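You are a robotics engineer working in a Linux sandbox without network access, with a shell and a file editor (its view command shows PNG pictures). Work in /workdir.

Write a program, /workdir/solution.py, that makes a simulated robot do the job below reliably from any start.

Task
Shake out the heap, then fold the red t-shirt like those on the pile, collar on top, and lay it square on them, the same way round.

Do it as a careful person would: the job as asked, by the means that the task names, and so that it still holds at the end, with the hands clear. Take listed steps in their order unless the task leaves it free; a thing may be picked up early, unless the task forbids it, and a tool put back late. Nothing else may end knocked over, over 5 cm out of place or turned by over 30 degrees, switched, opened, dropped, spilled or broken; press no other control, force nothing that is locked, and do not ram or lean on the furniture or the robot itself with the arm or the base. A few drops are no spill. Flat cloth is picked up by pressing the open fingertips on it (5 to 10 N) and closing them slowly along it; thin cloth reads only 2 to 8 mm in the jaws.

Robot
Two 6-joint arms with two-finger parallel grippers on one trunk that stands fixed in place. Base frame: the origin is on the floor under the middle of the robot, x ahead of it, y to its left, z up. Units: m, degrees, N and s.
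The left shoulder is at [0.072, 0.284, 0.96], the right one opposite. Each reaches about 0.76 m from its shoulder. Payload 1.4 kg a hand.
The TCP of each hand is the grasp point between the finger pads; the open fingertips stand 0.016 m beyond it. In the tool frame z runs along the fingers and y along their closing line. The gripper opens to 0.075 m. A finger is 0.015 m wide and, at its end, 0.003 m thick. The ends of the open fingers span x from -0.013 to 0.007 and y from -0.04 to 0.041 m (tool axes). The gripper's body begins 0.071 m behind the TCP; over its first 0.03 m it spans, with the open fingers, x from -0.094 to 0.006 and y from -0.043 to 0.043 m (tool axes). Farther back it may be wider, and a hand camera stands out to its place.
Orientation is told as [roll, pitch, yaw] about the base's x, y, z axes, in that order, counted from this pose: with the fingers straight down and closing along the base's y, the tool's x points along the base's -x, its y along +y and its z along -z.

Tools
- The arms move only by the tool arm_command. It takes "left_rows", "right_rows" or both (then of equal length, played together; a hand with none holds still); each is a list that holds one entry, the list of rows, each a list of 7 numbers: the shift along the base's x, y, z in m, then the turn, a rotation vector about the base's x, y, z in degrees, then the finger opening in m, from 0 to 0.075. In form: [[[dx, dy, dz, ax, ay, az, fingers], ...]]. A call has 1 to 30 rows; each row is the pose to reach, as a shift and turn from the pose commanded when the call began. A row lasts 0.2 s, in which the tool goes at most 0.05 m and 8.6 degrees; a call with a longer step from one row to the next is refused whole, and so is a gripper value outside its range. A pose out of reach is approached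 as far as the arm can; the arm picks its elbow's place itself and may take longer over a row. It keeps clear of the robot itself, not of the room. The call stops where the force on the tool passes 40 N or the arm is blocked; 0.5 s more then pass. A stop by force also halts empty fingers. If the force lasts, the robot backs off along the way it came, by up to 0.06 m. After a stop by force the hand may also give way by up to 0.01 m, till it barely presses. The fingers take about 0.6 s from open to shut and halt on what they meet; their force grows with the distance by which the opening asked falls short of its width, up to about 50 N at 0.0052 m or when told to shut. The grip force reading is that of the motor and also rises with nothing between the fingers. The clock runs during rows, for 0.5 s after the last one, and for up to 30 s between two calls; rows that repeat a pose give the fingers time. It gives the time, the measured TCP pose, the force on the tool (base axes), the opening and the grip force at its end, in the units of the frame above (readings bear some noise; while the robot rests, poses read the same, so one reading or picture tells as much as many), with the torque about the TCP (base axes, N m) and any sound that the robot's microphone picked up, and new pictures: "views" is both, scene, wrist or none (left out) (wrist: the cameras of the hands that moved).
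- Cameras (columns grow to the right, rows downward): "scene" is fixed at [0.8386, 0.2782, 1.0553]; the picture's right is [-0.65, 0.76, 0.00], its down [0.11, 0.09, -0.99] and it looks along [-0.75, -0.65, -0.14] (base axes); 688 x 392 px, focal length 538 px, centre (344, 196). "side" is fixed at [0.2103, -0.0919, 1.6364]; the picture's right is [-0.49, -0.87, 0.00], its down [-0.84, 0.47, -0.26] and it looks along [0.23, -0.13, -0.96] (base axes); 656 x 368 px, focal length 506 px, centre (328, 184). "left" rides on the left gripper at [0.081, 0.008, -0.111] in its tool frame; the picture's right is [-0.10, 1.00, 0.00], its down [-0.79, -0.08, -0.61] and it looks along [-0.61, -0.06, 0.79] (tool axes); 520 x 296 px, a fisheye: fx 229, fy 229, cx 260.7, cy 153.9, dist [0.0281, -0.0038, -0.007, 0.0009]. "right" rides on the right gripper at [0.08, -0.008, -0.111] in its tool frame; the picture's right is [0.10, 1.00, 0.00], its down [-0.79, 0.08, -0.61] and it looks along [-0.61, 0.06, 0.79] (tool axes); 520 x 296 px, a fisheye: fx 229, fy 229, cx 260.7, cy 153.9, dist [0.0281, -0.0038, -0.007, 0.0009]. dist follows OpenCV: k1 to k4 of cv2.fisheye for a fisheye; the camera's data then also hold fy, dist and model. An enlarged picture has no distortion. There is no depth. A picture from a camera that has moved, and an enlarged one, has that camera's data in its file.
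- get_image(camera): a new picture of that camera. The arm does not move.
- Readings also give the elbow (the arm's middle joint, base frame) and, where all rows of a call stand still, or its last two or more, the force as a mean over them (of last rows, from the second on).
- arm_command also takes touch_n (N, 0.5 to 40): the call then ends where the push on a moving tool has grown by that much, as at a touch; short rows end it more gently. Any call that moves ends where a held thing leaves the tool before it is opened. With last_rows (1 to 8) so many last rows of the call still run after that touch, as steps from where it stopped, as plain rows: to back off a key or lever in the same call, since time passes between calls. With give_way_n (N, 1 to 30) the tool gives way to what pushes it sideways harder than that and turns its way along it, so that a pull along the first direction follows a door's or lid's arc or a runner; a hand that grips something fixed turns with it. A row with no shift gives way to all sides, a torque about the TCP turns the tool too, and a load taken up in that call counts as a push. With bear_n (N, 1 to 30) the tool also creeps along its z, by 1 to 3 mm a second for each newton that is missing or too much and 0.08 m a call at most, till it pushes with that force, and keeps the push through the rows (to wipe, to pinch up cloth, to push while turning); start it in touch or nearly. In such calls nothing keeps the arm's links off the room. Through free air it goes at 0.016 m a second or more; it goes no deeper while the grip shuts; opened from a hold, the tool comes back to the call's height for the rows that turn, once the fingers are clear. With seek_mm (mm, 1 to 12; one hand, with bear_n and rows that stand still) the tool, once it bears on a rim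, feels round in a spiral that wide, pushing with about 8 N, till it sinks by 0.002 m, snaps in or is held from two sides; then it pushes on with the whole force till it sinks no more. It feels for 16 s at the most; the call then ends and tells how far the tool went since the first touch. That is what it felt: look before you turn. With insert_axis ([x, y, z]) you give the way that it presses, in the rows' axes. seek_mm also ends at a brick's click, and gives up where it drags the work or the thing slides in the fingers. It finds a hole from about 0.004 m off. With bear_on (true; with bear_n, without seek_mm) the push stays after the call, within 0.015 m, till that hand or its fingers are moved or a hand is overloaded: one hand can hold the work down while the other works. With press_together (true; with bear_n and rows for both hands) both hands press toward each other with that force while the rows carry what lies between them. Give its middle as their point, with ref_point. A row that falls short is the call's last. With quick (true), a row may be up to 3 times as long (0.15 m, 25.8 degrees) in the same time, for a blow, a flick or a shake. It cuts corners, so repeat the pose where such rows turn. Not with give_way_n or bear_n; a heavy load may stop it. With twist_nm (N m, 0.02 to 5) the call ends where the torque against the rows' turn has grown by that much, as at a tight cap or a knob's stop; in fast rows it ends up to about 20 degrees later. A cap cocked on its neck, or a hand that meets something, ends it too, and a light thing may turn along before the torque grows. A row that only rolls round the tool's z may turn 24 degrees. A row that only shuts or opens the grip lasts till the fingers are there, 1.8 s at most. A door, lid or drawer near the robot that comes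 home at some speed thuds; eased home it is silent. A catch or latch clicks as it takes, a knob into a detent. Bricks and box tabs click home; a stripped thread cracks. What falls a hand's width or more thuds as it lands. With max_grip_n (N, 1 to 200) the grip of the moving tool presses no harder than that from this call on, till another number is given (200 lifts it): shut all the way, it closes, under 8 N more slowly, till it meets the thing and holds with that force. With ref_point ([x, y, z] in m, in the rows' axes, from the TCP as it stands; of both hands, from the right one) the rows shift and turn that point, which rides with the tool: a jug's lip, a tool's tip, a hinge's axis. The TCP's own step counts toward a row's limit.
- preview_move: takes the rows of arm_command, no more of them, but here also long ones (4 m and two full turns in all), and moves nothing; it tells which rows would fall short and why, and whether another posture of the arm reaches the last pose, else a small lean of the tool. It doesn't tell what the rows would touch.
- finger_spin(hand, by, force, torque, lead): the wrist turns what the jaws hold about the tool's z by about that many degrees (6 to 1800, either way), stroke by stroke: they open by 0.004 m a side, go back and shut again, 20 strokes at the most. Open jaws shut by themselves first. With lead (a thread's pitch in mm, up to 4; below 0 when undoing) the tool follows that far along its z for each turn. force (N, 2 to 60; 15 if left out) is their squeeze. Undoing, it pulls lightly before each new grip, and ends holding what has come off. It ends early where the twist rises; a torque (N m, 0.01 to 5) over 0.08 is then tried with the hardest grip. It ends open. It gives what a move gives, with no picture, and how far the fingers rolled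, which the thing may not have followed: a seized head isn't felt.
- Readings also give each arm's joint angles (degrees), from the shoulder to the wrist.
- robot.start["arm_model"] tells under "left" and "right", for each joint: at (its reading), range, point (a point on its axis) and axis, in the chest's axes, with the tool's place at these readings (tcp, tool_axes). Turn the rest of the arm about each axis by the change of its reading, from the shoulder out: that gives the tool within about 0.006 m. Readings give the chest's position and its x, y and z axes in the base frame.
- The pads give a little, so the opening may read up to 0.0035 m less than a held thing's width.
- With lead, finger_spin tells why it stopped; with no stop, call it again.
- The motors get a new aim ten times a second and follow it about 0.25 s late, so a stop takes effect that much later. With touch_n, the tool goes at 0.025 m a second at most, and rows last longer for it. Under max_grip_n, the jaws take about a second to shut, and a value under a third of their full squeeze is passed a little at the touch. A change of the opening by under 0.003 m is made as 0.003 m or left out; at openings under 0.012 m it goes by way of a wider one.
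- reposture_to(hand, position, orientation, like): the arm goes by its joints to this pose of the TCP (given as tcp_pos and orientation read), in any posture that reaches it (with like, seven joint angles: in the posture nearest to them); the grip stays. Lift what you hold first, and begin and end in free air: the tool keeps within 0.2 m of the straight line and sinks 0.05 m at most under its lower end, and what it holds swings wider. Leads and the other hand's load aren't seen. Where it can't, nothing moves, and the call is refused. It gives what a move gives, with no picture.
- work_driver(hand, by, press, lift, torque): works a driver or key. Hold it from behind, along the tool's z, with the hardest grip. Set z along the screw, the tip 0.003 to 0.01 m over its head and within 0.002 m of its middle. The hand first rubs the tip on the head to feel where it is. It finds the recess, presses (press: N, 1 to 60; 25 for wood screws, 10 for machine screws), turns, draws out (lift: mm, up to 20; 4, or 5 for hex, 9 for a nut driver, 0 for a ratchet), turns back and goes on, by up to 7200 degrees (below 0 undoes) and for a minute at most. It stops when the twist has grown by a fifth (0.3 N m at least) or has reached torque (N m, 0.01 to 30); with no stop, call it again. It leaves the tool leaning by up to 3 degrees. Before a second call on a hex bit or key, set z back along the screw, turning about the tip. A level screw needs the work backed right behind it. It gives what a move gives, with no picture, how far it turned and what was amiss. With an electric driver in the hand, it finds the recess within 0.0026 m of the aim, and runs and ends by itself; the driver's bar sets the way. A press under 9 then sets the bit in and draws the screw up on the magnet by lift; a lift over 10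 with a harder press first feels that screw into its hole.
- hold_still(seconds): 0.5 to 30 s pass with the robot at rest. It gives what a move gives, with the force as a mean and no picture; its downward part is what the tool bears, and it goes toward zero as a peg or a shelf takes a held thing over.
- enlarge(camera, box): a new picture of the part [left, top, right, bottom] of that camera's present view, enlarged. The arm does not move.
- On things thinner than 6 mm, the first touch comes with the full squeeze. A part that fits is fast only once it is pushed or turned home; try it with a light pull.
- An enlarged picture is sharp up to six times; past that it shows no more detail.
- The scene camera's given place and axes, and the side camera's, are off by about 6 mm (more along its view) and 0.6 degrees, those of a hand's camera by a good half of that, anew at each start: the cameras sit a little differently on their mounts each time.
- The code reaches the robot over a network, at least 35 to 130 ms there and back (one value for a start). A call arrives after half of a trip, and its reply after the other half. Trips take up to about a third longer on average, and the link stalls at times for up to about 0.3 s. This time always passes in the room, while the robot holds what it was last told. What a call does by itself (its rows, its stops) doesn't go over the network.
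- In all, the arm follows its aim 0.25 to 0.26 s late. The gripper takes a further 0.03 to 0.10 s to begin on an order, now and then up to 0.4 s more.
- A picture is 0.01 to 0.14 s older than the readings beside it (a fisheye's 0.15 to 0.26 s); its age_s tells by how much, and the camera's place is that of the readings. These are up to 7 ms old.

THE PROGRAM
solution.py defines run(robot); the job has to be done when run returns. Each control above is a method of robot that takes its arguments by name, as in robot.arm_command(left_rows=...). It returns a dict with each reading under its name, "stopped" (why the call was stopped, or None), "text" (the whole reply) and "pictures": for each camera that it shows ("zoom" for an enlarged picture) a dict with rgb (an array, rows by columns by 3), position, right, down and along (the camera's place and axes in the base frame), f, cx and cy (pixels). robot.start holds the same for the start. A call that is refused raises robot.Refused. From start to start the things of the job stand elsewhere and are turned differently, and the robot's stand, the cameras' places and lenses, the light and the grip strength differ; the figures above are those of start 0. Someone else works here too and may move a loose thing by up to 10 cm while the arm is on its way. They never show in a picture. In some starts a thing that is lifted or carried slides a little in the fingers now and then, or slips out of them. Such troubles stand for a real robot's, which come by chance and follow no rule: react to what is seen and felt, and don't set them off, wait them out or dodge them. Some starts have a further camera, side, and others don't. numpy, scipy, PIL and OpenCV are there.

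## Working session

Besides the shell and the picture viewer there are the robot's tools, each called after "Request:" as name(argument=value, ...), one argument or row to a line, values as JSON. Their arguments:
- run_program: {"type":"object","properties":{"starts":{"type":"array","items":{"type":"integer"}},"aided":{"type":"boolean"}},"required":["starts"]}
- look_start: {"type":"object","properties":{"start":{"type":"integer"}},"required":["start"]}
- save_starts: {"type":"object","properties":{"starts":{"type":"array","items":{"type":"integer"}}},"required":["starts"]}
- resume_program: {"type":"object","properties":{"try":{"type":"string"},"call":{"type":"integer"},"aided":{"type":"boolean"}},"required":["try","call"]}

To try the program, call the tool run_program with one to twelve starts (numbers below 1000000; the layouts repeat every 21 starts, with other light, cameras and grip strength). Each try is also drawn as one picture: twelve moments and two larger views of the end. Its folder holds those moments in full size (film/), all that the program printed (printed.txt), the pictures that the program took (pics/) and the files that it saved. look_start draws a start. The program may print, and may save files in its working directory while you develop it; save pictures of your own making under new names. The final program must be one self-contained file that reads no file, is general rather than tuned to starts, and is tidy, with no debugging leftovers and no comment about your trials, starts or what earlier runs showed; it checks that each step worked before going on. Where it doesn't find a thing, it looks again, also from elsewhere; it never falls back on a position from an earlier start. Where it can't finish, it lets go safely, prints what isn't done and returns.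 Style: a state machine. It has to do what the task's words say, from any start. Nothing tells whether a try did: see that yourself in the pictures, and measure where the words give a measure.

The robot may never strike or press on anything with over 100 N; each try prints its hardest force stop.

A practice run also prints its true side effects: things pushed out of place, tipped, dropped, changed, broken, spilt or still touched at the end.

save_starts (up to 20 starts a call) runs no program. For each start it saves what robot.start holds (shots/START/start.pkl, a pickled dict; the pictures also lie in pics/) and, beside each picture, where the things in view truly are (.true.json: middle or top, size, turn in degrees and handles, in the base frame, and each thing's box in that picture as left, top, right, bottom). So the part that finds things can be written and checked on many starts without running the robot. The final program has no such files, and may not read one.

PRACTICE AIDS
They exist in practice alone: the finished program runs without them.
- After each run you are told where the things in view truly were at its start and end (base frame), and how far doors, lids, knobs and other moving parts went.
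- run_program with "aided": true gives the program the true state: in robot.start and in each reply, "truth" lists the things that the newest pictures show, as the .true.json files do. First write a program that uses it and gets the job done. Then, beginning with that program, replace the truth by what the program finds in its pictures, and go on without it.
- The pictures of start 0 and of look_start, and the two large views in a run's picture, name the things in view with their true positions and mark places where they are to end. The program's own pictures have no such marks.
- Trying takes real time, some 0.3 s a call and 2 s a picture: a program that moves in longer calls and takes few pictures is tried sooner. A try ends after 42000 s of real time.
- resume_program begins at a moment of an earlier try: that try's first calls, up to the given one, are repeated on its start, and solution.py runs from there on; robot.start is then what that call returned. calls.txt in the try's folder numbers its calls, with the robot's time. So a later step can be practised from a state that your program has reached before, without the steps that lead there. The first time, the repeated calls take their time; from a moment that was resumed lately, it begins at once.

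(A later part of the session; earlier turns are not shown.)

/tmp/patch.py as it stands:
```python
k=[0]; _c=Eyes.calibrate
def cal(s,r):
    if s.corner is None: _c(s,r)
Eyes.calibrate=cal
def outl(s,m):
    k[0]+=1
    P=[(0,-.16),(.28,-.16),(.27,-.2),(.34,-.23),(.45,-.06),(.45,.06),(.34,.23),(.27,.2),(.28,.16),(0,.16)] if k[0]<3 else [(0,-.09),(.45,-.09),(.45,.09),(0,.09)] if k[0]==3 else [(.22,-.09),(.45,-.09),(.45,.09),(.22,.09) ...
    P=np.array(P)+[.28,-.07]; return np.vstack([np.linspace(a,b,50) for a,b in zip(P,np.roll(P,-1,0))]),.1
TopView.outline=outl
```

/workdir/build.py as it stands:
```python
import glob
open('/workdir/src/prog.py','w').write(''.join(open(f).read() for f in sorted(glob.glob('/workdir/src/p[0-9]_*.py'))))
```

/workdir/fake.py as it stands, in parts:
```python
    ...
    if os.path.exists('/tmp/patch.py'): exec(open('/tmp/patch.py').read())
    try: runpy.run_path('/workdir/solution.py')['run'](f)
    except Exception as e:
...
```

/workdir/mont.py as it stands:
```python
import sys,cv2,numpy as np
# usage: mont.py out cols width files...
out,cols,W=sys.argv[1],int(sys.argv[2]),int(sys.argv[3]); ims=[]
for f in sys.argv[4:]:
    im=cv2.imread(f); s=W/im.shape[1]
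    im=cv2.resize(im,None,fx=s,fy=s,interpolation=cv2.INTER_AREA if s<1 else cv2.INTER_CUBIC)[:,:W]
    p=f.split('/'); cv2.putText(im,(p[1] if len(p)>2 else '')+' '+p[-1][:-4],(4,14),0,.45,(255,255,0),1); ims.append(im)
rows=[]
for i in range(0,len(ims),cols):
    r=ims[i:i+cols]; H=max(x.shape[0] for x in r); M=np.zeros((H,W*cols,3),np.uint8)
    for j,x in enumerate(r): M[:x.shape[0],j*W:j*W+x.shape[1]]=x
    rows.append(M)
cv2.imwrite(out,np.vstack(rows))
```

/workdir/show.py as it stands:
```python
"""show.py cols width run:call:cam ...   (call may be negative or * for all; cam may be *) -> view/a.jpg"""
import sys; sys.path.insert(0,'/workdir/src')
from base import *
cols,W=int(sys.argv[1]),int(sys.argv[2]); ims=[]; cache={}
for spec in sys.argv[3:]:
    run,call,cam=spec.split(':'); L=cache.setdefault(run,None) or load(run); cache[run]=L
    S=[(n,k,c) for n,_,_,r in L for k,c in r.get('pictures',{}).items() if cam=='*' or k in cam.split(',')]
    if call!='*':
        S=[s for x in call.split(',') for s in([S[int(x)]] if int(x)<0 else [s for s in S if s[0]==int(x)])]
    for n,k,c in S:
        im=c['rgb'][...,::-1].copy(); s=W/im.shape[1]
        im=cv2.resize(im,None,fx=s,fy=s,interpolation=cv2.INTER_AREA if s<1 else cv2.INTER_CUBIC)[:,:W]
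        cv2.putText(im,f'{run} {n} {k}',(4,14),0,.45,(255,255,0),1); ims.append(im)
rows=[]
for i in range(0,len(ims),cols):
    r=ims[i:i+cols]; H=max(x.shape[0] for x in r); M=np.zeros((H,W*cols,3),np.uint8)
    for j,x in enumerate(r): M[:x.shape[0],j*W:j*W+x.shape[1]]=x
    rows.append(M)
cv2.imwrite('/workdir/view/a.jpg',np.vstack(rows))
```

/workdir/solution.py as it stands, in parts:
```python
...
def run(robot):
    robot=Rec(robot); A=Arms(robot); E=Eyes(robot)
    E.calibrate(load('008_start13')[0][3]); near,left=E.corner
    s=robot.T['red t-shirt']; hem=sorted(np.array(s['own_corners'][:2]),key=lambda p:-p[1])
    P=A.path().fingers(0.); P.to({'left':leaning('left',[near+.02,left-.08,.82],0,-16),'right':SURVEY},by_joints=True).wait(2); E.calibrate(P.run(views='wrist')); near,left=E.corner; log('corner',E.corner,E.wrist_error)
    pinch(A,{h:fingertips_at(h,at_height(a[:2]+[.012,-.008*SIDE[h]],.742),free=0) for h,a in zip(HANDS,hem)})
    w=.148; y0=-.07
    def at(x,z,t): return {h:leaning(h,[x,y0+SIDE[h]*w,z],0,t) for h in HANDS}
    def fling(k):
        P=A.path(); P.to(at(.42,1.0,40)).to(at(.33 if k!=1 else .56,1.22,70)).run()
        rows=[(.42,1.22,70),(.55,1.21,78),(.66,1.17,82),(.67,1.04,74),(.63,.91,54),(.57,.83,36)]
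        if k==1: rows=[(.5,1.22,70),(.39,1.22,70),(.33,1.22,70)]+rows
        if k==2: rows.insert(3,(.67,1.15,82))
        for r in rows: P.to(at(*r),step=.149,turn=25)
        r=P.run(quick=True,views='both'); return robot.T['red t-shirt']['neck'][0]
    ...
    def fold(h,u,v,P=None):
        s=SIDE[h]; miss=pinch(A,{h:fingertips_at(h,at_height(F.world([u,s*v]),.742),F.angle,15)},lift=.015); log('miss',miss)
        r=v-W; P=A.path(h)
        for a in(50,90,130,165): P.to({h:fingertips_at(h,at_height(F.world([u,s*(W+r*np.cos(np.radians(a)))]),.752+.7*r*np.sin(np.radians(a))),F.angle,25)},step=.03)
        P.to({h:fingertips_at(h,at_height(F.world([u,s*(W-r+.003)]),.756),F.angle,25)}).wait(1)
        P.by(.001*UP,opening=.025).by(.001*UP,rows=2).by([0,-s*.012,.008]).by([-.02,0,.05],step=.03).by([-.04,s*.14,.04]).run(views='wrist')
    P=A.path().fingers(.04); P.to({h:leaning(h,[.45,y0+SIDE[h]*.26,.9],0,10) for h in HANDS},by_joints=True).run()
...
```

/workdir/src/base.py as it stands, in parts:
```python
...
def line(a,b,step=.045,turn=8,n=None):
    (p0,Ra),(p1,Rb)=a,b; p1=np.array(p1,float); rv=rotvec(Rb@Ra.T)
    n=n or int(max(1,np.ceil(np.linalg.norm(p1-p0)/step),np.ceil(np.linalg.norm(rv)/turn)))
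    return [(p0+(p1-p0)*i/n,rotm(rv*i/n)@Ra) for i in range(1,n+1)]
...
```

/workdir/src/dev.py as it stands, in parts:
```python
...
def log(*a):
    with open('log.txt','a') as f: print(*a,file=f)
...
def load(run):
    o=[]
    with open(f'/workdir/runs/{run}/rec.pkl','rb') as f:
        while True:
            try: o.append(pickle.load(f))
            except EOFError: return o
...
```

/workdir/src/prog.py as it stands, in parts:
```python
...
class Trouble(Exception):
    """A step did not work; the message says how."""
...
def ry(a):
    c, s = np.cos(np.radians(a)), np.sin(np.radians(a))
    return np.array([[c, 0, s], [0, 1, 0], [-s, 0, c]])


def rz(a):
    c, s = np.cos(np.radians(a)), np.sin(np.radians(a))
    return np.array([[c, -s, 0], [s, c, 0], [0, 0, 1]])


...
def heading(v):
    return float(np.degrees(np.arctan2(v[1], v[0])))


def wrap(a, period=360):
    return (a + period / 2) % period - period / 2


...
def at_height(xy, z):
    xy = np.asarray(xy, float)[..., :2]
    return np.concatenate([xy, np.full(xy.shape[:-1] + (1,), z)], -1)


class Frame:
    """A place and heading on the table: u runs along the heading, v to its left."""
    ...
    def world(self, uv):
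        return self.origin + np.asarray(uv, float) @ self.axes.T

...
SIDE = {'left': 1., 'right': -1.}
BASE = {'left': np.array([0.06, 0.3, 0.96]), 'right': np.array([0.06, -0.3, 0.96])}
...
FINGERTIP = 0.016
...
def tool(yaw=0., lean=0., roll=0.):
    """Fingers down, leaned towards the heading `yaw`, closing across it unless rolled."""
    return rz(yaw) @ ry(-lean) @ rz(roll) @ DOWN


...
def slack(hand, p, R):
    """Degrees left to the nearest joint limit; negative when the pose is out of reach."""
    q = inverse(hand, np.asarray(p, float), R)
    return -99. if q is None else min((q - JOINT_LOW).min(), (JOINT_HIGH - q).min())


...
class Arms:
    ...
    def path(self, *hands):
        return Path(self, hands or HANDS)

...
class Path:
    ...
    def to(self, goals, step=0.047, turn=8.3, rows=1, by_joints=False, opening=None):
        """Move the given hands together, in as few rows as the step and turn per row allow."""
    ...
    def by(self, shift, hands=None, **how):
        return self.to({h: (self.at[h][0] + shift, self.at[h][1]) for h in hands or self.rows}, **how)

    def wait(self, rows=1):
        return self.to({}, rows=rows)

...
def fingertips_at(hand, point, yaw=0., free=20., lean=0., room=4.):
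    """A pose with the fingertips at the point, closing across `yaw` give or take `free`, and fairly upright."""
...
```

```bash
cd /workdir && python3 - <<'E'
s=open('solution.py').read()
s=s.replace("w=.148; y0=-.07","w=.148; y0=-.05")
s=s.replace("""    W=.088
""","""    W=.088
    def reach(h,p,yaw,free):
        p=np.array(p)
        for k in range(30):
            try: return fingertips_at(h,p,yaw,free,room=2)
            except Trouble: p=p+[-.003,.004*SIDE[h],0]
""")
s=s.replace("P.to({h:fingertips_at(h,at_height(F.world([u,s*(W+r*np.cos(np.radians(a)))]),.752+.7*r*np.sin(np.radians(a))),F.angle,25)},step=.03)","P.to({h:reach(h,at_height(F.world([u,s*(W+r*np.cos(np.radians(a)))]),.752+.7*r*np.sin(np.radians(a))),F.angle,25)},step=.03)")
s=s.replace("P.to({h:fingertips_at(h,at_height(F.world([u,s*(W-r+.003)]),.756),F.angle,25)}).wait(1)","P.to({h:reach(h,at_height(F.world([u,s*(W-r+.003)]),.756),F.angle,25)}).wait(1)")
open('solution.py','w').write(s)
E
sed -i 's/\[.28,-.07\]/[.28,-.05]/' /tmp/patch.py; python3 fake.py 008_start13:22; cat /tmp/fake_start13/log.txt | cut -c1-170 | tail -40
```

```text
008_start13:22 t 121 1 [(14, 'left', 17, array([ 0.602, -0.099,  0.777]), None)]
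sleeve left 0.3327490996397939 0.23
#14 t106.4 0s | l [0.607 0.17  0.772] F[ 1 -1 -2] w3.0 g0 
miss []
#15 t111.8 0s | l [0.542 0.041 0.867] F[ 1 -1 -2] w25.0 g0 
sleeve right 0.3327490996397939 0.23
#16 t116.0 0s | r [ 0.608 -0.27   0.772] F[ 0 -1 -2] w3.0 g0 
miss []
#17 t121.4 0s | r [ 0.544 -0.138  0.869] F[ 0 -1 -2] w25.0 g0 
#18 t126.0 0s | l [0.373 0.355 1.208] F[ 1 -1 -2] w3.0 g0 | r [ 0.311 -0.121  1.332] F[ 0 -1 -2] w3.0 g0 
     truth [[0.444, 0.137, 0.747], [0.424, -0.182, 0.749], [0.723, -0.261, 0.744], [0.702, 0.131, 0.765]] [0.631, -0.035, 0.742] 0.7 0.791
area 0.1 [ 0.973  2.815 -1.507]
#20 t130.8 0s | l [0.35 0.21 0.9 ] F[ 1 -1 -2] w40.0 g0 | r [ 0.35 -0.31  0.9 ] F[ 0 -1 -2] w40.0 g0 
#21 t134.8 0s | l [0.3   0.101 0.773] F[ 1 -1 -2] w3.0 g0 
miss []
#22 t139.4 0s | l [0.24  0.106 0.872] F[ 1 -1 -2] w25.0 g0 
#23 t143.4 0s | r [ 0.3   -0.201  0.773] F[ 0 -1 -2] w3.0 g0 
miss []
#24 t148.0 0s | r [ 0.24  -0.206  0.872] F[ 0 -1 -2] w25.0 g0 
#25 t153.2 0s | l [0.373 0.355 1.208] F[ 1 -1 -2] w3.0 g0 | r [ 0.311 -0.121  1.332] F[ 0 -1 -2] w3.0 g0 
     truth [[0.444, 0.137, 0.747], [0.424, -0.182, 0.749], [0.723, -0.261, 0.744], [0.702, 0.131, 0.765]] [0.631, -0.035, 0.742] 0.7 0.791
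area 0.1 [ 0.973  2.815 -1.507]
body [ 0.28 -0.05 -0.    0.09]
length 0.44999999999993784
#27 t159.8 0s | l [0.298 0.032 0.752] F[ 1 -1 -2] w3.0 g0 | r [ 0.298 -0.132  0.752] F[ 0 -1 -2] w3.0 g0 
#28 t161.0 0s | l [0.298 0.032 0.788] F[ 1 -1 -2] w3.0 g0 | r [ 0.298 -0.132  0.788] F[ 0 -1 -2] w3.0 g0 
miss []
#29 t167.6 0s | l [0.574 0.237 1.067] F[ 1 -1 -2] w15.0 g0 | r [ 0.513 -0.073  1.135] F[ 0 -1 -2] w15.0 g0 
#30 t170.4 0s | l [0.373 0.355 1.208] F[ 1 -1 -2] w3.0 g0 | r [ 0.311 -0.121  1.332] F[ 0 -1 -2] w3.0 g0 
     truth [[0.444, 0.137, 0.747], [0.424, -0.182, 0.749], [0.723, -0.261, 0.744], [0.702, 0.131, 0.765]] [0.631, -0.035, 0.742] 0.7 0.791
area 0.1 [ 0.973  2.815 -1.507]
pack [ 0.615 -0.05 ] 0.0 [0.23 0.18]
#32 t177.0 0s | l [0.256 0.229 1.036] F[ 1 -1 -2] w3.0 g0 | r [ 0.477 -0.11   0.789] F[ 0 -1 -2] w60.0 g0 
#33 t178.0 0s | l [0.256 0.229 1.036] F[ 1 -1 -2] w3.0 g0 | r [ 0.477 -0.11   0.773] F[ 0 -1 -2] w60.0 g0 
     truth [[0.444, 0.137, 0.747], [0.424, -0.182, 0.749], [0.723, -0.261, 0.744], [0.702, 0.131, 0.765]] [0.631, -0.035, 0.742] 0.7 0.791
#34 t179.6 0s | r [ 0.559 -0.072  0.774] F[ 0 -1 -2] w60.0 g0 
     truth [[0.444, 0.137, 0.747], [0.424, -0.182, 0.749], [0.723, -0.261, 0.744], [0.702, 0.131, 0.765]] [0.631, -0.035, 0.742] 0.7 0.791
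#35 t181.6 0s | r [ 0.552 -0.075  0.763] F[ 0 -1 -2] w3.0 g0 
     truth [[0.444, 0.137, 0.747], [0.424, -0.182, 0.749], [0.723, -0.261, 0.744], [0.702, 0.131, 0.765]] [0.631, -0.035, 0.742] 0.7 0.791
#36 t184.2 0s | l [0.5  0.17 0.98] F[ 1 -1 -2] w3.0 g0 | r [ 0.52 -0.12  0.98] F[ 0 -1 -2] w3.0 g0 
     truth [[0.444, 0.137, 0.747], [0.424, -0.182, 0.749], [0.723, -0.261, 0.744], [0.702, 0.131, 0.765]] [0.631, -0.035, 0.742] 0.7 0.791
```

```bash
cd /workdir && python3 - <<'E'
s=open('solution.py').read()
s=s.replace("try: return fingertips_at(h,p,yaw,free,room=2)","try: fingertips_at(h,p+[.012,-.016*SIDE[h],0],yaw,free,room=2); return fingertips_at(h,p,yaw,free,room=7)")
open('solution.py','w').write(s)
E
python3 fake.py 008_start13:22
```

```text
008_start13:22 t 121 1 [(14, 'left', 16, array([ 0.592, -0.09 ,  0.777]), None)]
```

```bash
cd /workdir && python3 - <<'E'
s=open('solution.py').read()
s=s.replace(".by([0,-s*.012,.008]).by([-.02,0,.05],step=.03)",".by([-.008,-s*.008,.008]).by([-.03,s*.01,.05],step=.03)")
open('solution.py','w').write(s)
E
python3 fake.py 008_start13:22
```

```text
008_start13:22 t 121 0 []
```

Request:
resume_program(
  try="008_start13",
  call=22,
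  aided=true,
)

```text
start 13: the program ran to its end; ended at 202 s after 36 calls; force stops 0; side effects: kids tee is still touched; picture: runs/011_start13/film.png
truly, at the start (base frame, m): red t-shirt middle [0.356, -0.263, 0.774], its own corners (two of the hem, then the upper outer ends) [[0.29, -0.264, 0.742], [0.337, -0.267, 0.742], [0.385, -0.357, 0.741], [0.307, -0.19, 0.741]], the middle of its top edge [0.429, -0.263, 0.747], 19% lying open; cardboard flat middle [0.487, 0.104, 0.767], turned -97.0 degrees
truly, at the end (base frame, m): red t-shirt middle [0.536, -0.107, 0.879], its own corners (two of the hem, then the upper outer ends) [[0.611, -0.052, 0.742], [0.625, -0.177, 0.806], [0.511, -0.089, 0.922], [0.546, -0.113, 0.903]], the middle of its top edge [0.564, -0.149, 0.791], 14% lying open; cardboard flat middle [0.791, 0.283, 0.767], turned -76.0 degrees
```

```bash
cd /workdir && cut -c1-200 runs/011_start13/log.txt; python3 mont.py view/a.jpg 4 450 runs/011_start13/top?.png
```

```text
#1 t66.9 12s | l [0.265 0.323 0.823] F[1 1 2] w0.0 g40 | r [ 0.31  -0.118  1.333] F[0 2 0] w0.0 g34 
corner [0.248 0.403] {'left': array([-0.745,  0.654, -1.846]), 'right': array([ 0.487, -1.275,  3.435])}
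#2 t79.5 167s | l [0.455 0.125 0.758] F[5 0 2] w2.4 g51 | r [ 0.438 -0.172  0.757] F[1 2 3] w3.6 g6 
#3 t80.9 33s | l [0.45  0.127 0.782] F[ 0 -1 -2] w2.4 g51 | r [ 0.434 -0.173  0.782] F[ 1  1 -1] w3.6 g5 
#4 t83.8 51s | l [0.328 0.092 1.217] F[ 0  2 -3] w2.4 g51 | r [ 0.328 -0.198  1.215] F[ 3 -1 -3] w2.4 g51 
#5 t85.8 38s | l [0.564 0.093 0.836] F[-2  1  0] w2.4 g51 | r [ 0.574 -0.195  0.838] F[-2  0  1] w2.4 g51 
     truth [[0.56, 0.094, 0.83], [0.571, -0.196, 0.825], [0.765, -0.221, 0.741], [0.79, 0.112, 0.741]] [0.654, -0.044, 0.742] 0.47 0.842
#6 t88.6 49s | l [0.551 0.093 1.221] F[-7  4 -8] w2.4 g51 | r [ 0.555 -0.198  1.221] F[-6 -2 -7] w2.4 g51 
#7 t91.0 44s | l [0.57  0.097 0.836] F[ 2 -2  1] w2.4 g51 | r [ 0.572 -0.195  0.834] F[-1  1  1] w2.4 g51 
     truth [[0.566, 0.098, 0.829], [0.569, -0.194, 0.821], [0.731, -0.232, 0.741], [0.808, 0.123, 0.741]] [0.662, -0.027, 0.742] 0.5 0.842
#8 t93.9 43s | l [0.327 0.094 1.217] F[ 1  1 -4] w2.4 g51 | r [ 0.332 -0.198  1.217] F[ 1 -2 -5] w2.4 g51 
#9 t96.0 33s | l [0.571 0.093 0.838] F[ 4 -2  1] w2.4 g51 | r [ 0.571 -0.198  0.838] F[-2  0  1] w2.4 g51 
     truth [[0.565, 0.093, 0.83], [0.569, -0.198, 0.825], [0.787, -0.236, 0.741], [0.8, 0.15, 0.749]] [0.894, -0.049, 0.741] 0.74 0.842
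fling [0.654, 0.662, 0.894]
#10 t103.5 48s | l [0.414 0.268 1.108] F[ 0  0 -1] w8.4 g0 | r [ 0.368 -0.118  1.189] F[ 0 -1 -1] w8.4 g0 
#11 t105.7 7s | l [0.372 0.355 1.208] F[ 0 -1 -2] w0.0 g40 | r [ 0.311 -0.122  1.332] F[ 1  0 -4] w0.0 g40 
     truth [[0.288, 0.102, 0.758], [0.285, -0.201, 0.75], [0.572, -0.251, 0.741], [0.615, 0.161, 0.744]] [0.706, -0.057, 0.742] 0.94 0.769
area 0.138958 [ 1.953  2.594 -0.961]
body [ 0.285 -0.051 -0.925  0.159]
length 0.4285571613257076
#13 t111.0 10s | l [0.446 0.212 0.909] F[-2  1  1] w40.0 g0 | r [ 0.45  -0.312  0.907] F[-4  0 -1] w40.0 g0 
sleeve left 0.32438334749165404 0.22388660692832266
#14 t115.7 44s | l [0.599 0.159 0.763] F[ 0  0 -2] w2.4 g51 
miss []
#15 t121.2 96s | l [0.509 0.059 0.865] F[ 5 -4  0] w25.2 g0 
sleeve right 0.2982977685348724 0.20879947016289893
#16 t125.9 91s | r [ 0.57  -0.256  0.764] F[-1  0 -2] w3.2 g6 
miss []
#17 t131.3 106s | r [ 0.496 -0.178  0.869] F[4 2 0] w25.2 g0 
#18 t136.3 20s | l [0.371 0.355 1.208] F[ 0 -1 -2] w0.0 g39 | r [ 0.311 -0.121  1.332] F[ 2 -2 -5] w0.0 g40 
     truth [[0.288, 0.041, 0.747], [0.28, -0.153, 0.759], [0.557, -0.049, 0.76], [0.6, -0.086, 0.747]] [0.705, -0.06, 0.742] 0.56 0.779
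area 0.08252999999999999 [ 1.984  2.516 -1.031]
#20 t141.6 15s | l [0.347 0.211 0.907] F[2 0 2] w40.0 g0 | r [ 0.351 -0.312  0.906] F[2 1 2] w40.0 g0 
#21 t146.0 12s | l [0.301 0.104 0.771] F[-1  2 -1] w0.0 g38 
miss ['left']
#22 t150.4 16s | l [0.225 0.119 0.873] F[ 2 -2  0] w24.8 g0 
#23 t154.7 19s | r [ 0.298 -0.206  0.772] F[ 1  0 -2] w0.0 g39 
miss ['right']
#24 t159.1 13s | r [ 0.227 -0.22   0.874] F[2 2 0] w24.8 g0 
#25 t164.3 17s | l [0.37  0.357 1.208] F[ 1  0 -2] w0.0 g39 | r [ 0.309 -0.123  1.333] F[ 0 -1 -3] w0.0 g39 
     truth [[0.288, 0.041, 0.747], [0.28, -0.153, 0.759], [0.557, -0.049, 0.76], [0.6, -0.086, 0.747]] [0.705, -0.06, 0.742] 0.56 0.779
area 0.0823 [ 1.97   2.546 -0.951]
body [ 0.285 -0.057 -0.992  0.106]
length 0.42855491499292236
#27 t176.9 150s | l [0.302 0.032 0.76 ] F[ 3 -2  1] w6.4 g6 | r [ 0.3   -0.153  0.757] F[-1  0  3] w4.4 g10 
#28 t178.1 25s | l [0.297 0.04  0.785] F[ 0  0 -2] w6.0 g4 | r [ 0.297 -0.155  0.787] F[ 0  0 -2] w4.4 g10 
miss []
#29 t184.8 114s | l [0.55  0.252 1.084] F[2 0 0] w13.2 g0 | r [ 0.489 -0.085  1.157] F[1 0 0] w14.8 g0 
#30 t187.4 10s | l [0.372 0.354 1.209] F[ 1 -1  2] w0.0 g39 | r [ 0.311 -0.123  1.334] F[ 1 -2 -3] w0.0 g37 
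     truth [[0.628, 0.03, 0.774], [0.624, -0.162, 0.783], [0.565, -0.05, 0.758], [0.602, -0.087, 0.747]] [0.706, -0.059, 0.742] 0.25 0.805
area 0.036544 [ 1.968  2.568 -0.956]
pack [ 0.625 -0.054] -3.7153091430664062 [0.177 0.248]
#32 t194.4 21s | l [0.253 0.228 1.038] F[2 0 2] w0.0 g39 | r [ 0.506 -0.126  0.808] F[-2 -1  4] w60.0 g0 
#33 t195.6 6s | l [0.253 0.228 1.038] F[3 1 2] w0.0 g39 | r [ 0.506 -0.126  0.778] F[0 0 2] w60.0 g0 
     truth [[0.628, 0.03, 0.774], [0.624, -0.162, 0.783], [0.565, -0.05, 0.758], [0.602, -0.087, 0.747]] [0.706, -0.059, 0.742] 0.25 0.805
#34 t197.4 38s | r [ 0.593 -0.098  0.781] F[-4 -2  3] w60.0 g0 
     truth [[0.632, 0.044, 0.774], [0.67, -0.142, 0.788], [0.588, -0.047, 0.758], [0.631, -0.075, 0.747]] [0.725, -0.028, 0.742] 0.24 0.803
#35 t199.4 61s | r [ 0.588 -0.099  0.768] F[0 0 0] w6.4 g34 
     truth [[0.632, 0.045, 0.774], [0.67, -0.14, 0.788], [0.589, -0.047, 0.759], [0.632, -0.074, 0.747]] [0.726, -0.027, 0.742] 0.24 0.803
#36 t202.0 72s | l [0.493 0.169 0.984] F[-10   2  -4] w0.0 g40 | r [ 0.518 -0.122  0.974] F[ 2  0 -2] w6.0 g34 
     truth [[0.61, -0.052, 0.742], [0.621, -0.178, 0.805], [0.51, -0.089, 0.922], [0.545, -0.113, 0.903]] [0.561, -0.151, 0.791] 0.13 0.981
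```

View /workdir/view/a.jpg

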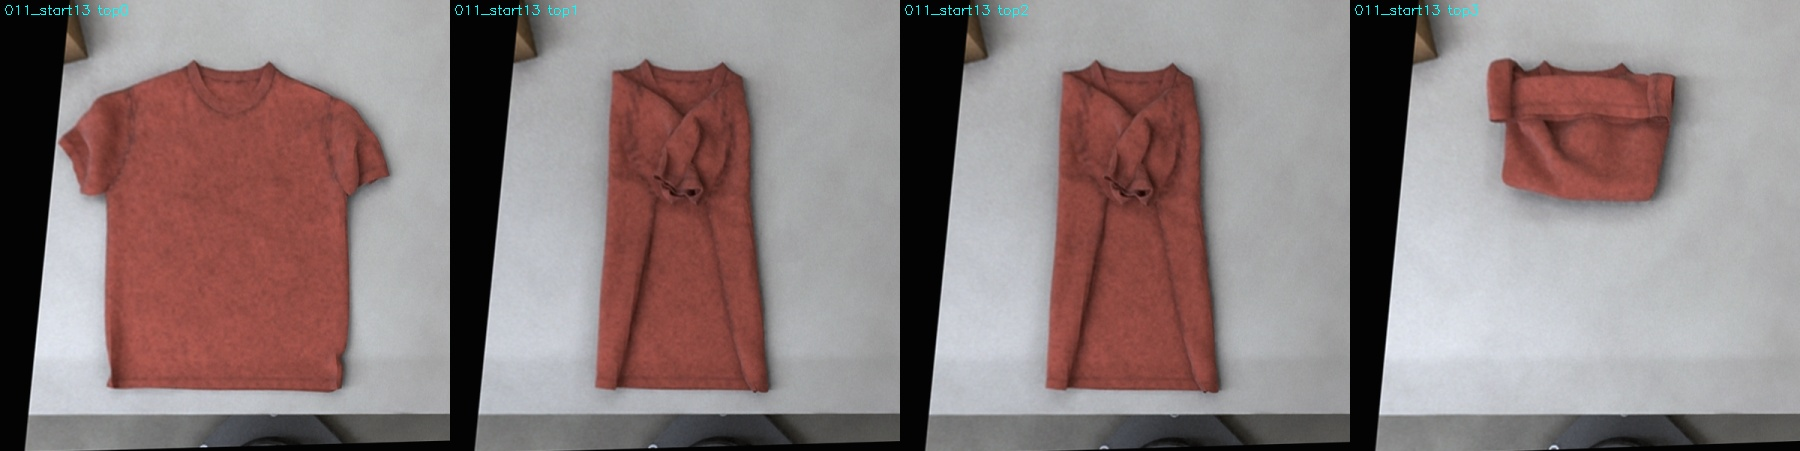

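```bash
cd /workdir
mkdir -p exp; cp solution.py exp/e2.py; python3 show.py 3 620 011_start13:33,34,35,36:scene,right,left,side 2>&1 | tail -1; python3 -c "
import cv2; print(cv2.imread('/workdir/view/a.jpg').shape)"
```

```text
(1412, 1860, 3)
```

View /workdir/view/a.jpg

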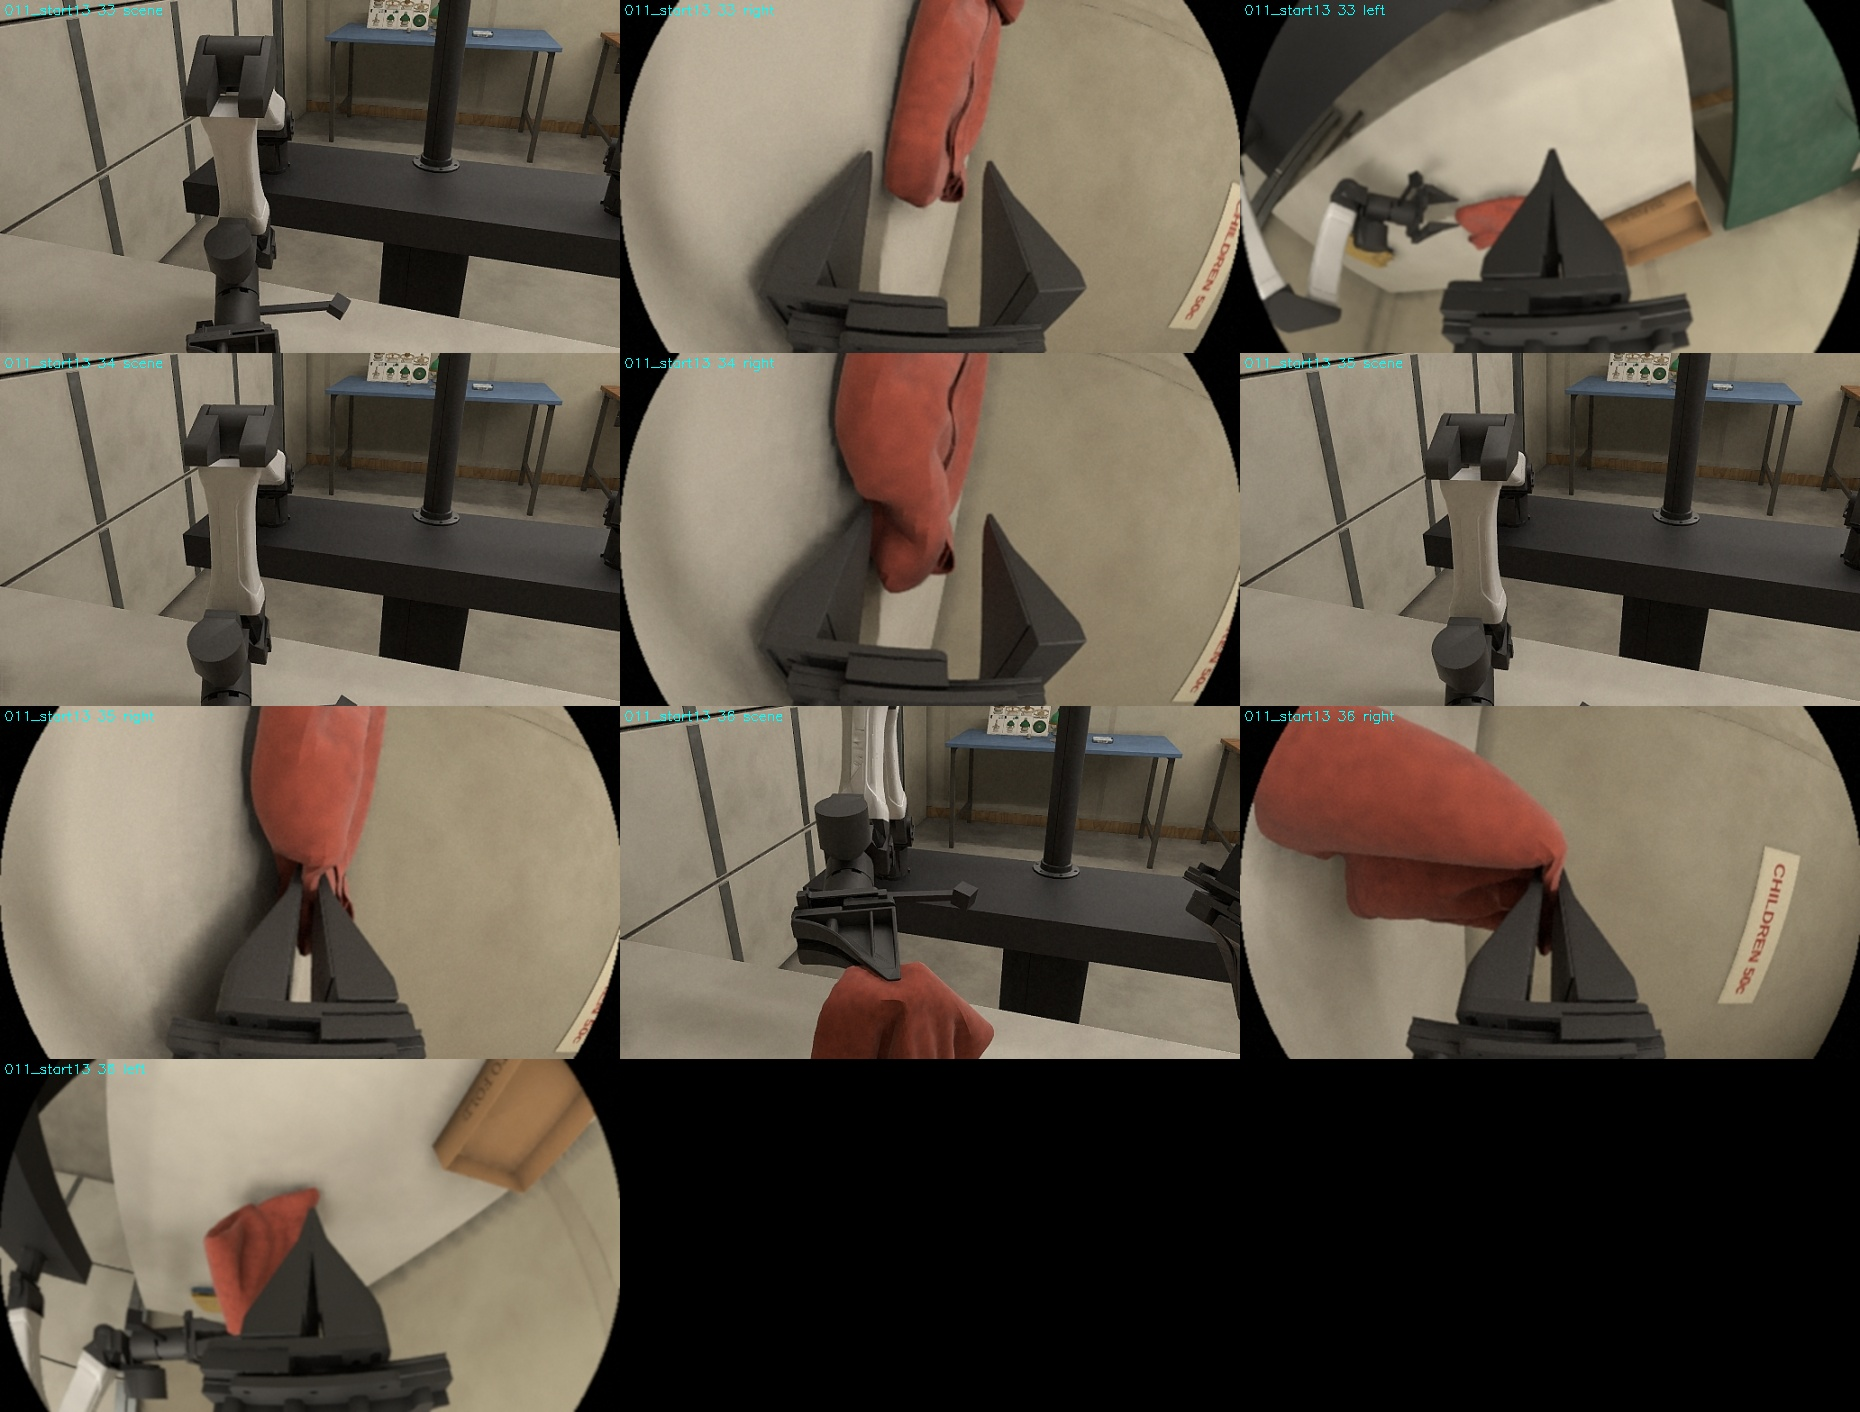

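```bash
cd /workdir
cat > layouts.py <<'E'
import sys,json,glob; sys.path.insert(0,'/workdir/src')
from dev import *
from prog import *
def layout(n):
    T={}
    for f in glob.glob(f'/workdir/shots/{n}/**/*.true.json',recursive=True):
        d=json.load(open(f)); d=d if isinstance(d,list) else d.get('things',d.get('truth',[]))
        for t in d: T[t['name']]=t
    for run in sorted(glob.glob(f'/workdir/runs/008_start{n}'))+sorted(glob.glob(f'/workdir/runs/01[2-9]_start{n}')):
        for _,_,_,r in load(run.split('/')[-1]):
            for t in r.get('truth',[]): T.setdefault(t['name'],t)
    for run in glob.glob(f'/workdir/runs/006_start{n}/log.pkl'):
        try:
            for x in pickle.load(open(run,'rb')):
                for r in (x if isinstance(x,(list,tuple)) else [x]):
                    if isinstance(r,dict):
                        for t in r.get('truth',[]): T.setdefault(t['name'],t)
        except Exception as e: pass
    return T
if __name__=='__main__':
  for n in range(21):
    T=layout(n); o=f'{n:2d}'
    h=T.get('red t-shirt'); t=T.get('cardboard flat'); p=T.get('folded yellow t-shirt')
    o+=f" heap {h['centre'][:2]}" if h else ' heap ?'
    o+=f" tray {t['centre'][:2]} {t['yaw']:.0f}" if t else ' tray ?'
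    if p:
        c=np.array(p['centre'][:2]); a=wrap(p['yaw']+90); F=Frame(*c,a); b=BASE['right'][:2]; r=lambda uv:np.linalg.norm(F.world(uv)-b)
        o+=f" pile {c} ax {a:.0f} az {heading(c-b):.0f} r near {r([-.115,0]):.2f} mid {r([0,0]):.2f} far {r([.115,0]):.2f}"
    print(o)
E
python3 layouts.py; cat runs/011_start13/calls.txt | cut -c1-80 | sed -n '20,40p'
```

```text
 0 heap [0.406, -0.313] tray [0.591, 0.096] -113 pile [ 0.468 -0.65 ] ax 2 az -41 r near 0.46 mid 0.54 far 0.63
 1 heap [0.344, -0.327] tray [0.528, 0.086] -66 pile [ 0.466 -0.735] ax 20 az -47 r near 0.56 mid 0.60 far 0.65
 2 heap [0.344, -0.377] tray [0.493, 0.007] -101 pile [ 0.556 -0.815] ax -31 az -46 r near 0.60 mid 0.72 far 0.83
 3 heap [0.344, -0.377] tray [0.524, -0.006] -72 pile [ 0.557 -0.794] ax 27 az -45 r near 0.67 mid 0.70 far 0.74
 4 heap [0.456, -0.313] tray [0.662, 0.085] -67 pile [ 0.556 -0.779] ax 20 az -44 r near 0.65 mid 0.69 far 0.75
 5 heap [0.406, -0.313] tray [0.61, 0.062] -76 pile [ 0.502 -0.759] ax 28 az -46 r near 0.62 mid 0.64 far 0.68
 6 heap [0.406, -0.363] tray [0.51, 0.041] -60 pile [ 0.523 -0.758] ax 17 az -45 r near 0.61 mid 0.65 far 0.71
 7 heap [0.306, -0.363] tray [0.421, 0.017] -108 pile [ 0.463 -0.747] ax -11 az -48 r near 0.51 mid 0.60 far 0.70
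 8 heap [0.294, -0.327] tray [0.456, 0.084] -67 pile [ 0.401 -0.653] ax -20 az -46 r near 0.39 mid 0.49 far 0.60
 9 heap [0.344, -0.327] tray [0.526, 0.038] -81 pile [ 0.624 -0.702] ax -24 az -35 r near 0.58 mid 0.69 far 0.81
10 heap [0.444, -0.327] tray [0.657, 0.076] -59 pile [ 0.553 -0.8  ] ax -7 az -45 r near 0.62 mid 0.70 far 0.80
11 heap [0.406, -0.313] tray [0.533, 0.119] -116 pile [ 0.682 -0.698] ax 4 az -33 r near 0.65 mid 0.74 far 0.83
12 heap [0.294, -0.277] tray [0.477, 0.136] -109 pile [ 0.437 -0.66 ] ax 22 az -44 r near 0.49 mid 0.52 far 0.58
13 heap [0.356, -0.263] tray [0.487, 0.104] -97 pile [ 0.571 -0.627] ax 21 az -33 r near 0.55 mid 0.61 far 0.68
14 heap [0.294, -0.377] tray [0.484, -0.007] -91 pile [ 0.455 -0.719] ax -15 az -47 r near 0.48 mid 0.58 far 0.68
15 heap [0.294, -0.277] tray [0.475, 0.137] -116 pile [ 0.534 -0.721] ax 18 az -42 r near 0.58 mid 0.63 far 0.70
16 heap [0.356, -0.313] tray [0.535, 0.071] -106
17 heap [0.356, -0.363] tray [0.545, 0.054] -77
18 heap [0.506, -0.263] tray ?
19 heap [0.356, -0.313] tray [0.466, 0.053] -65
20 heap [0.406, -0.313] tray [0.589, 0.086] -87
20 57.1 s arm_command
21 58.4 s arm_command
22 63.0 s arm_command
23 66.9 s arm_command
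24 79.5 s arm_command
25 80.9 s arm_command
26 83.8 s arm_command
27 85.8 s arm_command
28 88.6 s arm_command
29 91.0 s arm_command
30 93.9 s arm_command
31 96.0 s arm_command
32 103.5 s arm_command
33 105.7 s arm_command
34 106.0 s enlarge
35 111.0 s arm_command
36 115.7 s arm_command
37 121.2 s arm_command
38 125.9 s arm_command
39 131.3 s arm_command
40 136.3 s arm_command
```

```bash
cd /workdir && cat >> src/p5_moves.py <<'E'


def crosswise(hand, point, axis, sideways, tilt=0., room=4.):
    """A pose with the fingertips at the point that closes along `axis`.

    The fingers point `sideways` degrees to the axis's right (left if negative), and forward by about `tilt`.
    """
    for trial in sorted(range(-30, 100, 2), key=lambda t: abs(t - tilt)):
        R = rz(axis) @ ry(-trial) @ tool(-90 * np.sign(sideways), abs(sideways))
        p = np.asarray(point, float) - FINGERTIP * R[:, 2]
        if slack(hand, p, R) > room:
            return p, R
    raise Trouble(f'the {hand} hand cannot reach {np.round(point, 2)}')
E
python3 build.py; cat > /tmp/a.py <<'E'
import sys; sys.path.insert(0,'/workdir')
from layouts import *
for n in range(16):
    p=layout(n)['folded yellow t-shirt']; a=wrap(p['yaw']+90); F=Frame(*p['centre'][:2],a); o=f'{n:2d} ax {a:4.0f}'
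    for psi in(1,15,30,45):
        def T(s,z):
            try: p,R=crosswise('right',at_height(F.world([s-.115,0]),z),a,psi,room=2); d=rz(-a)@R[:,2]; return np.degrees(np.arctan2(d[0],-d[2]))
            except Trouble: return None
        S=[s for s in np.arange(0,.2101,.01) if T(s,1.0) is not None]; e=T(.01,.805)
        o+=f" | {psi}: smax {max(S) if S else -1:.2f} t {T(max(S),1.0) if S else 0:3.0f} end {'--' if e is None else round(e):>3}"
    print(o)
E
python3 /tmp/a.py
```

```text
 0 ax    2 | 1: smax 0.21 t  52 end   0 | 15: smax 0.21 t  40 end   0 | 30: smax 0.21 t  28 end   0 | 45: smax 0.21 t  18 end   0
 1 ax   20 | 1: smax 0.21 t  90 end  -- | 15: smax 0.21 t  66 end  16 | 30: smax 0.21 t  42 end   0 | 45: smax 0.21 t  20 end   0
 2 ax  -31 | 1: smax 0.17 t  88 end  26 | 15: smax 0.19 t  88 end  20 | 30: smax 0.19 t  82 end  16 | 45: smax 0.18 t  82 end  14
 3 ax   27 | 1: smax -1.00 t   0 end  -- | 15: smax -1.00 t   0 end  -- | 30: smax -1.00 t   0 end  -- | 45: smax 0.21 t  68 end   0
 4 ax   20 | 1: smax -1.00 t   0 end  -- | 15: smax -1.00 t   0 end  -- | 30: smax 0.21 t  88 end  30 | 45: smax 0.21 t  60 end   0
 5 ax   28 | 1: smax -1.00 t   0 end  -- | 15: smax 0.14 t  92 end  -- | 30: smax 0.21 t  62 end   0 | 45: smax 0.21 t  34 end   0
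 6 ax   17 | 1: smax -1.00 t   0 end  -- | 15: smax 0.21 t  92 end  54 | 30: smax 0.21 t  62 end   0 | 45: smax 0.21 t  44 end   0
 7 ax  -11 | 1: smax 0.21 t  66 end  10 | 15: smax 0.21 t  54 end   0 | 30: smax 0.21 t  46 end   0 | 45: smax 0.21 t  38 end   0
 8 ax  -20 | 1: smax 0.21 t  34 end   0 | 15: smax 0.21 t  28 end   0 | 30: smax 0.21 t  22 end   0 | 45: smax 0.21 t  18 end   0
 9 ax  -24 | 1: smax 0.20 t  90 end  18 | 15: smax 0.21 t  82 end  14 | 30: smax 0.21 t  82 end  12 | 45: smax 0.20 t  86 end  10
10 ax   -7 | 1: smax 0.12 t  86 end  46 | 15: smax 0.18 t  90 end  26 | 30: smax 0.21 t  84 end  12 | 45: smax 0.21 t  74 end   0
11 ax    4 | 1: smax 0.07 t  86 end  58 | 15: smax 0.13 t  86 end  38 | 30: smax 0.17 t  90 end  22 | 45: smax 0.18 t  84 end  10
12 ax   22 | 1: smax 0.21 t  64 end   2 | 15: smax 0.21 t  38 end   0 | 30: smax 0.21 t  16 end   0 | 45: smax 0.21 t   0 end   0
13 ax   21 | 1: smax 0.21 t  82 end  40 | 15: smax 0.21 t  62 end   4 | 30: smax 0.21 t  46 end   0 | 45: smax 0.21 t  32 end   0
14 ax  -15 | 1: smax 0.21 t  56 end   0 | 15: smax 0.21 t  46 end   0 | 30: smax 0.21 t  40 end   0 | 45: smax 0.21 t  34 end   0
15 ax   18 | 1: smax 0.13 t  90 end  88 | 15: smax 0.21 t  76 end  28 | 30: smax 0.21 t  56 end   0 | 45: smax 0.21 t  38 end   0
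```

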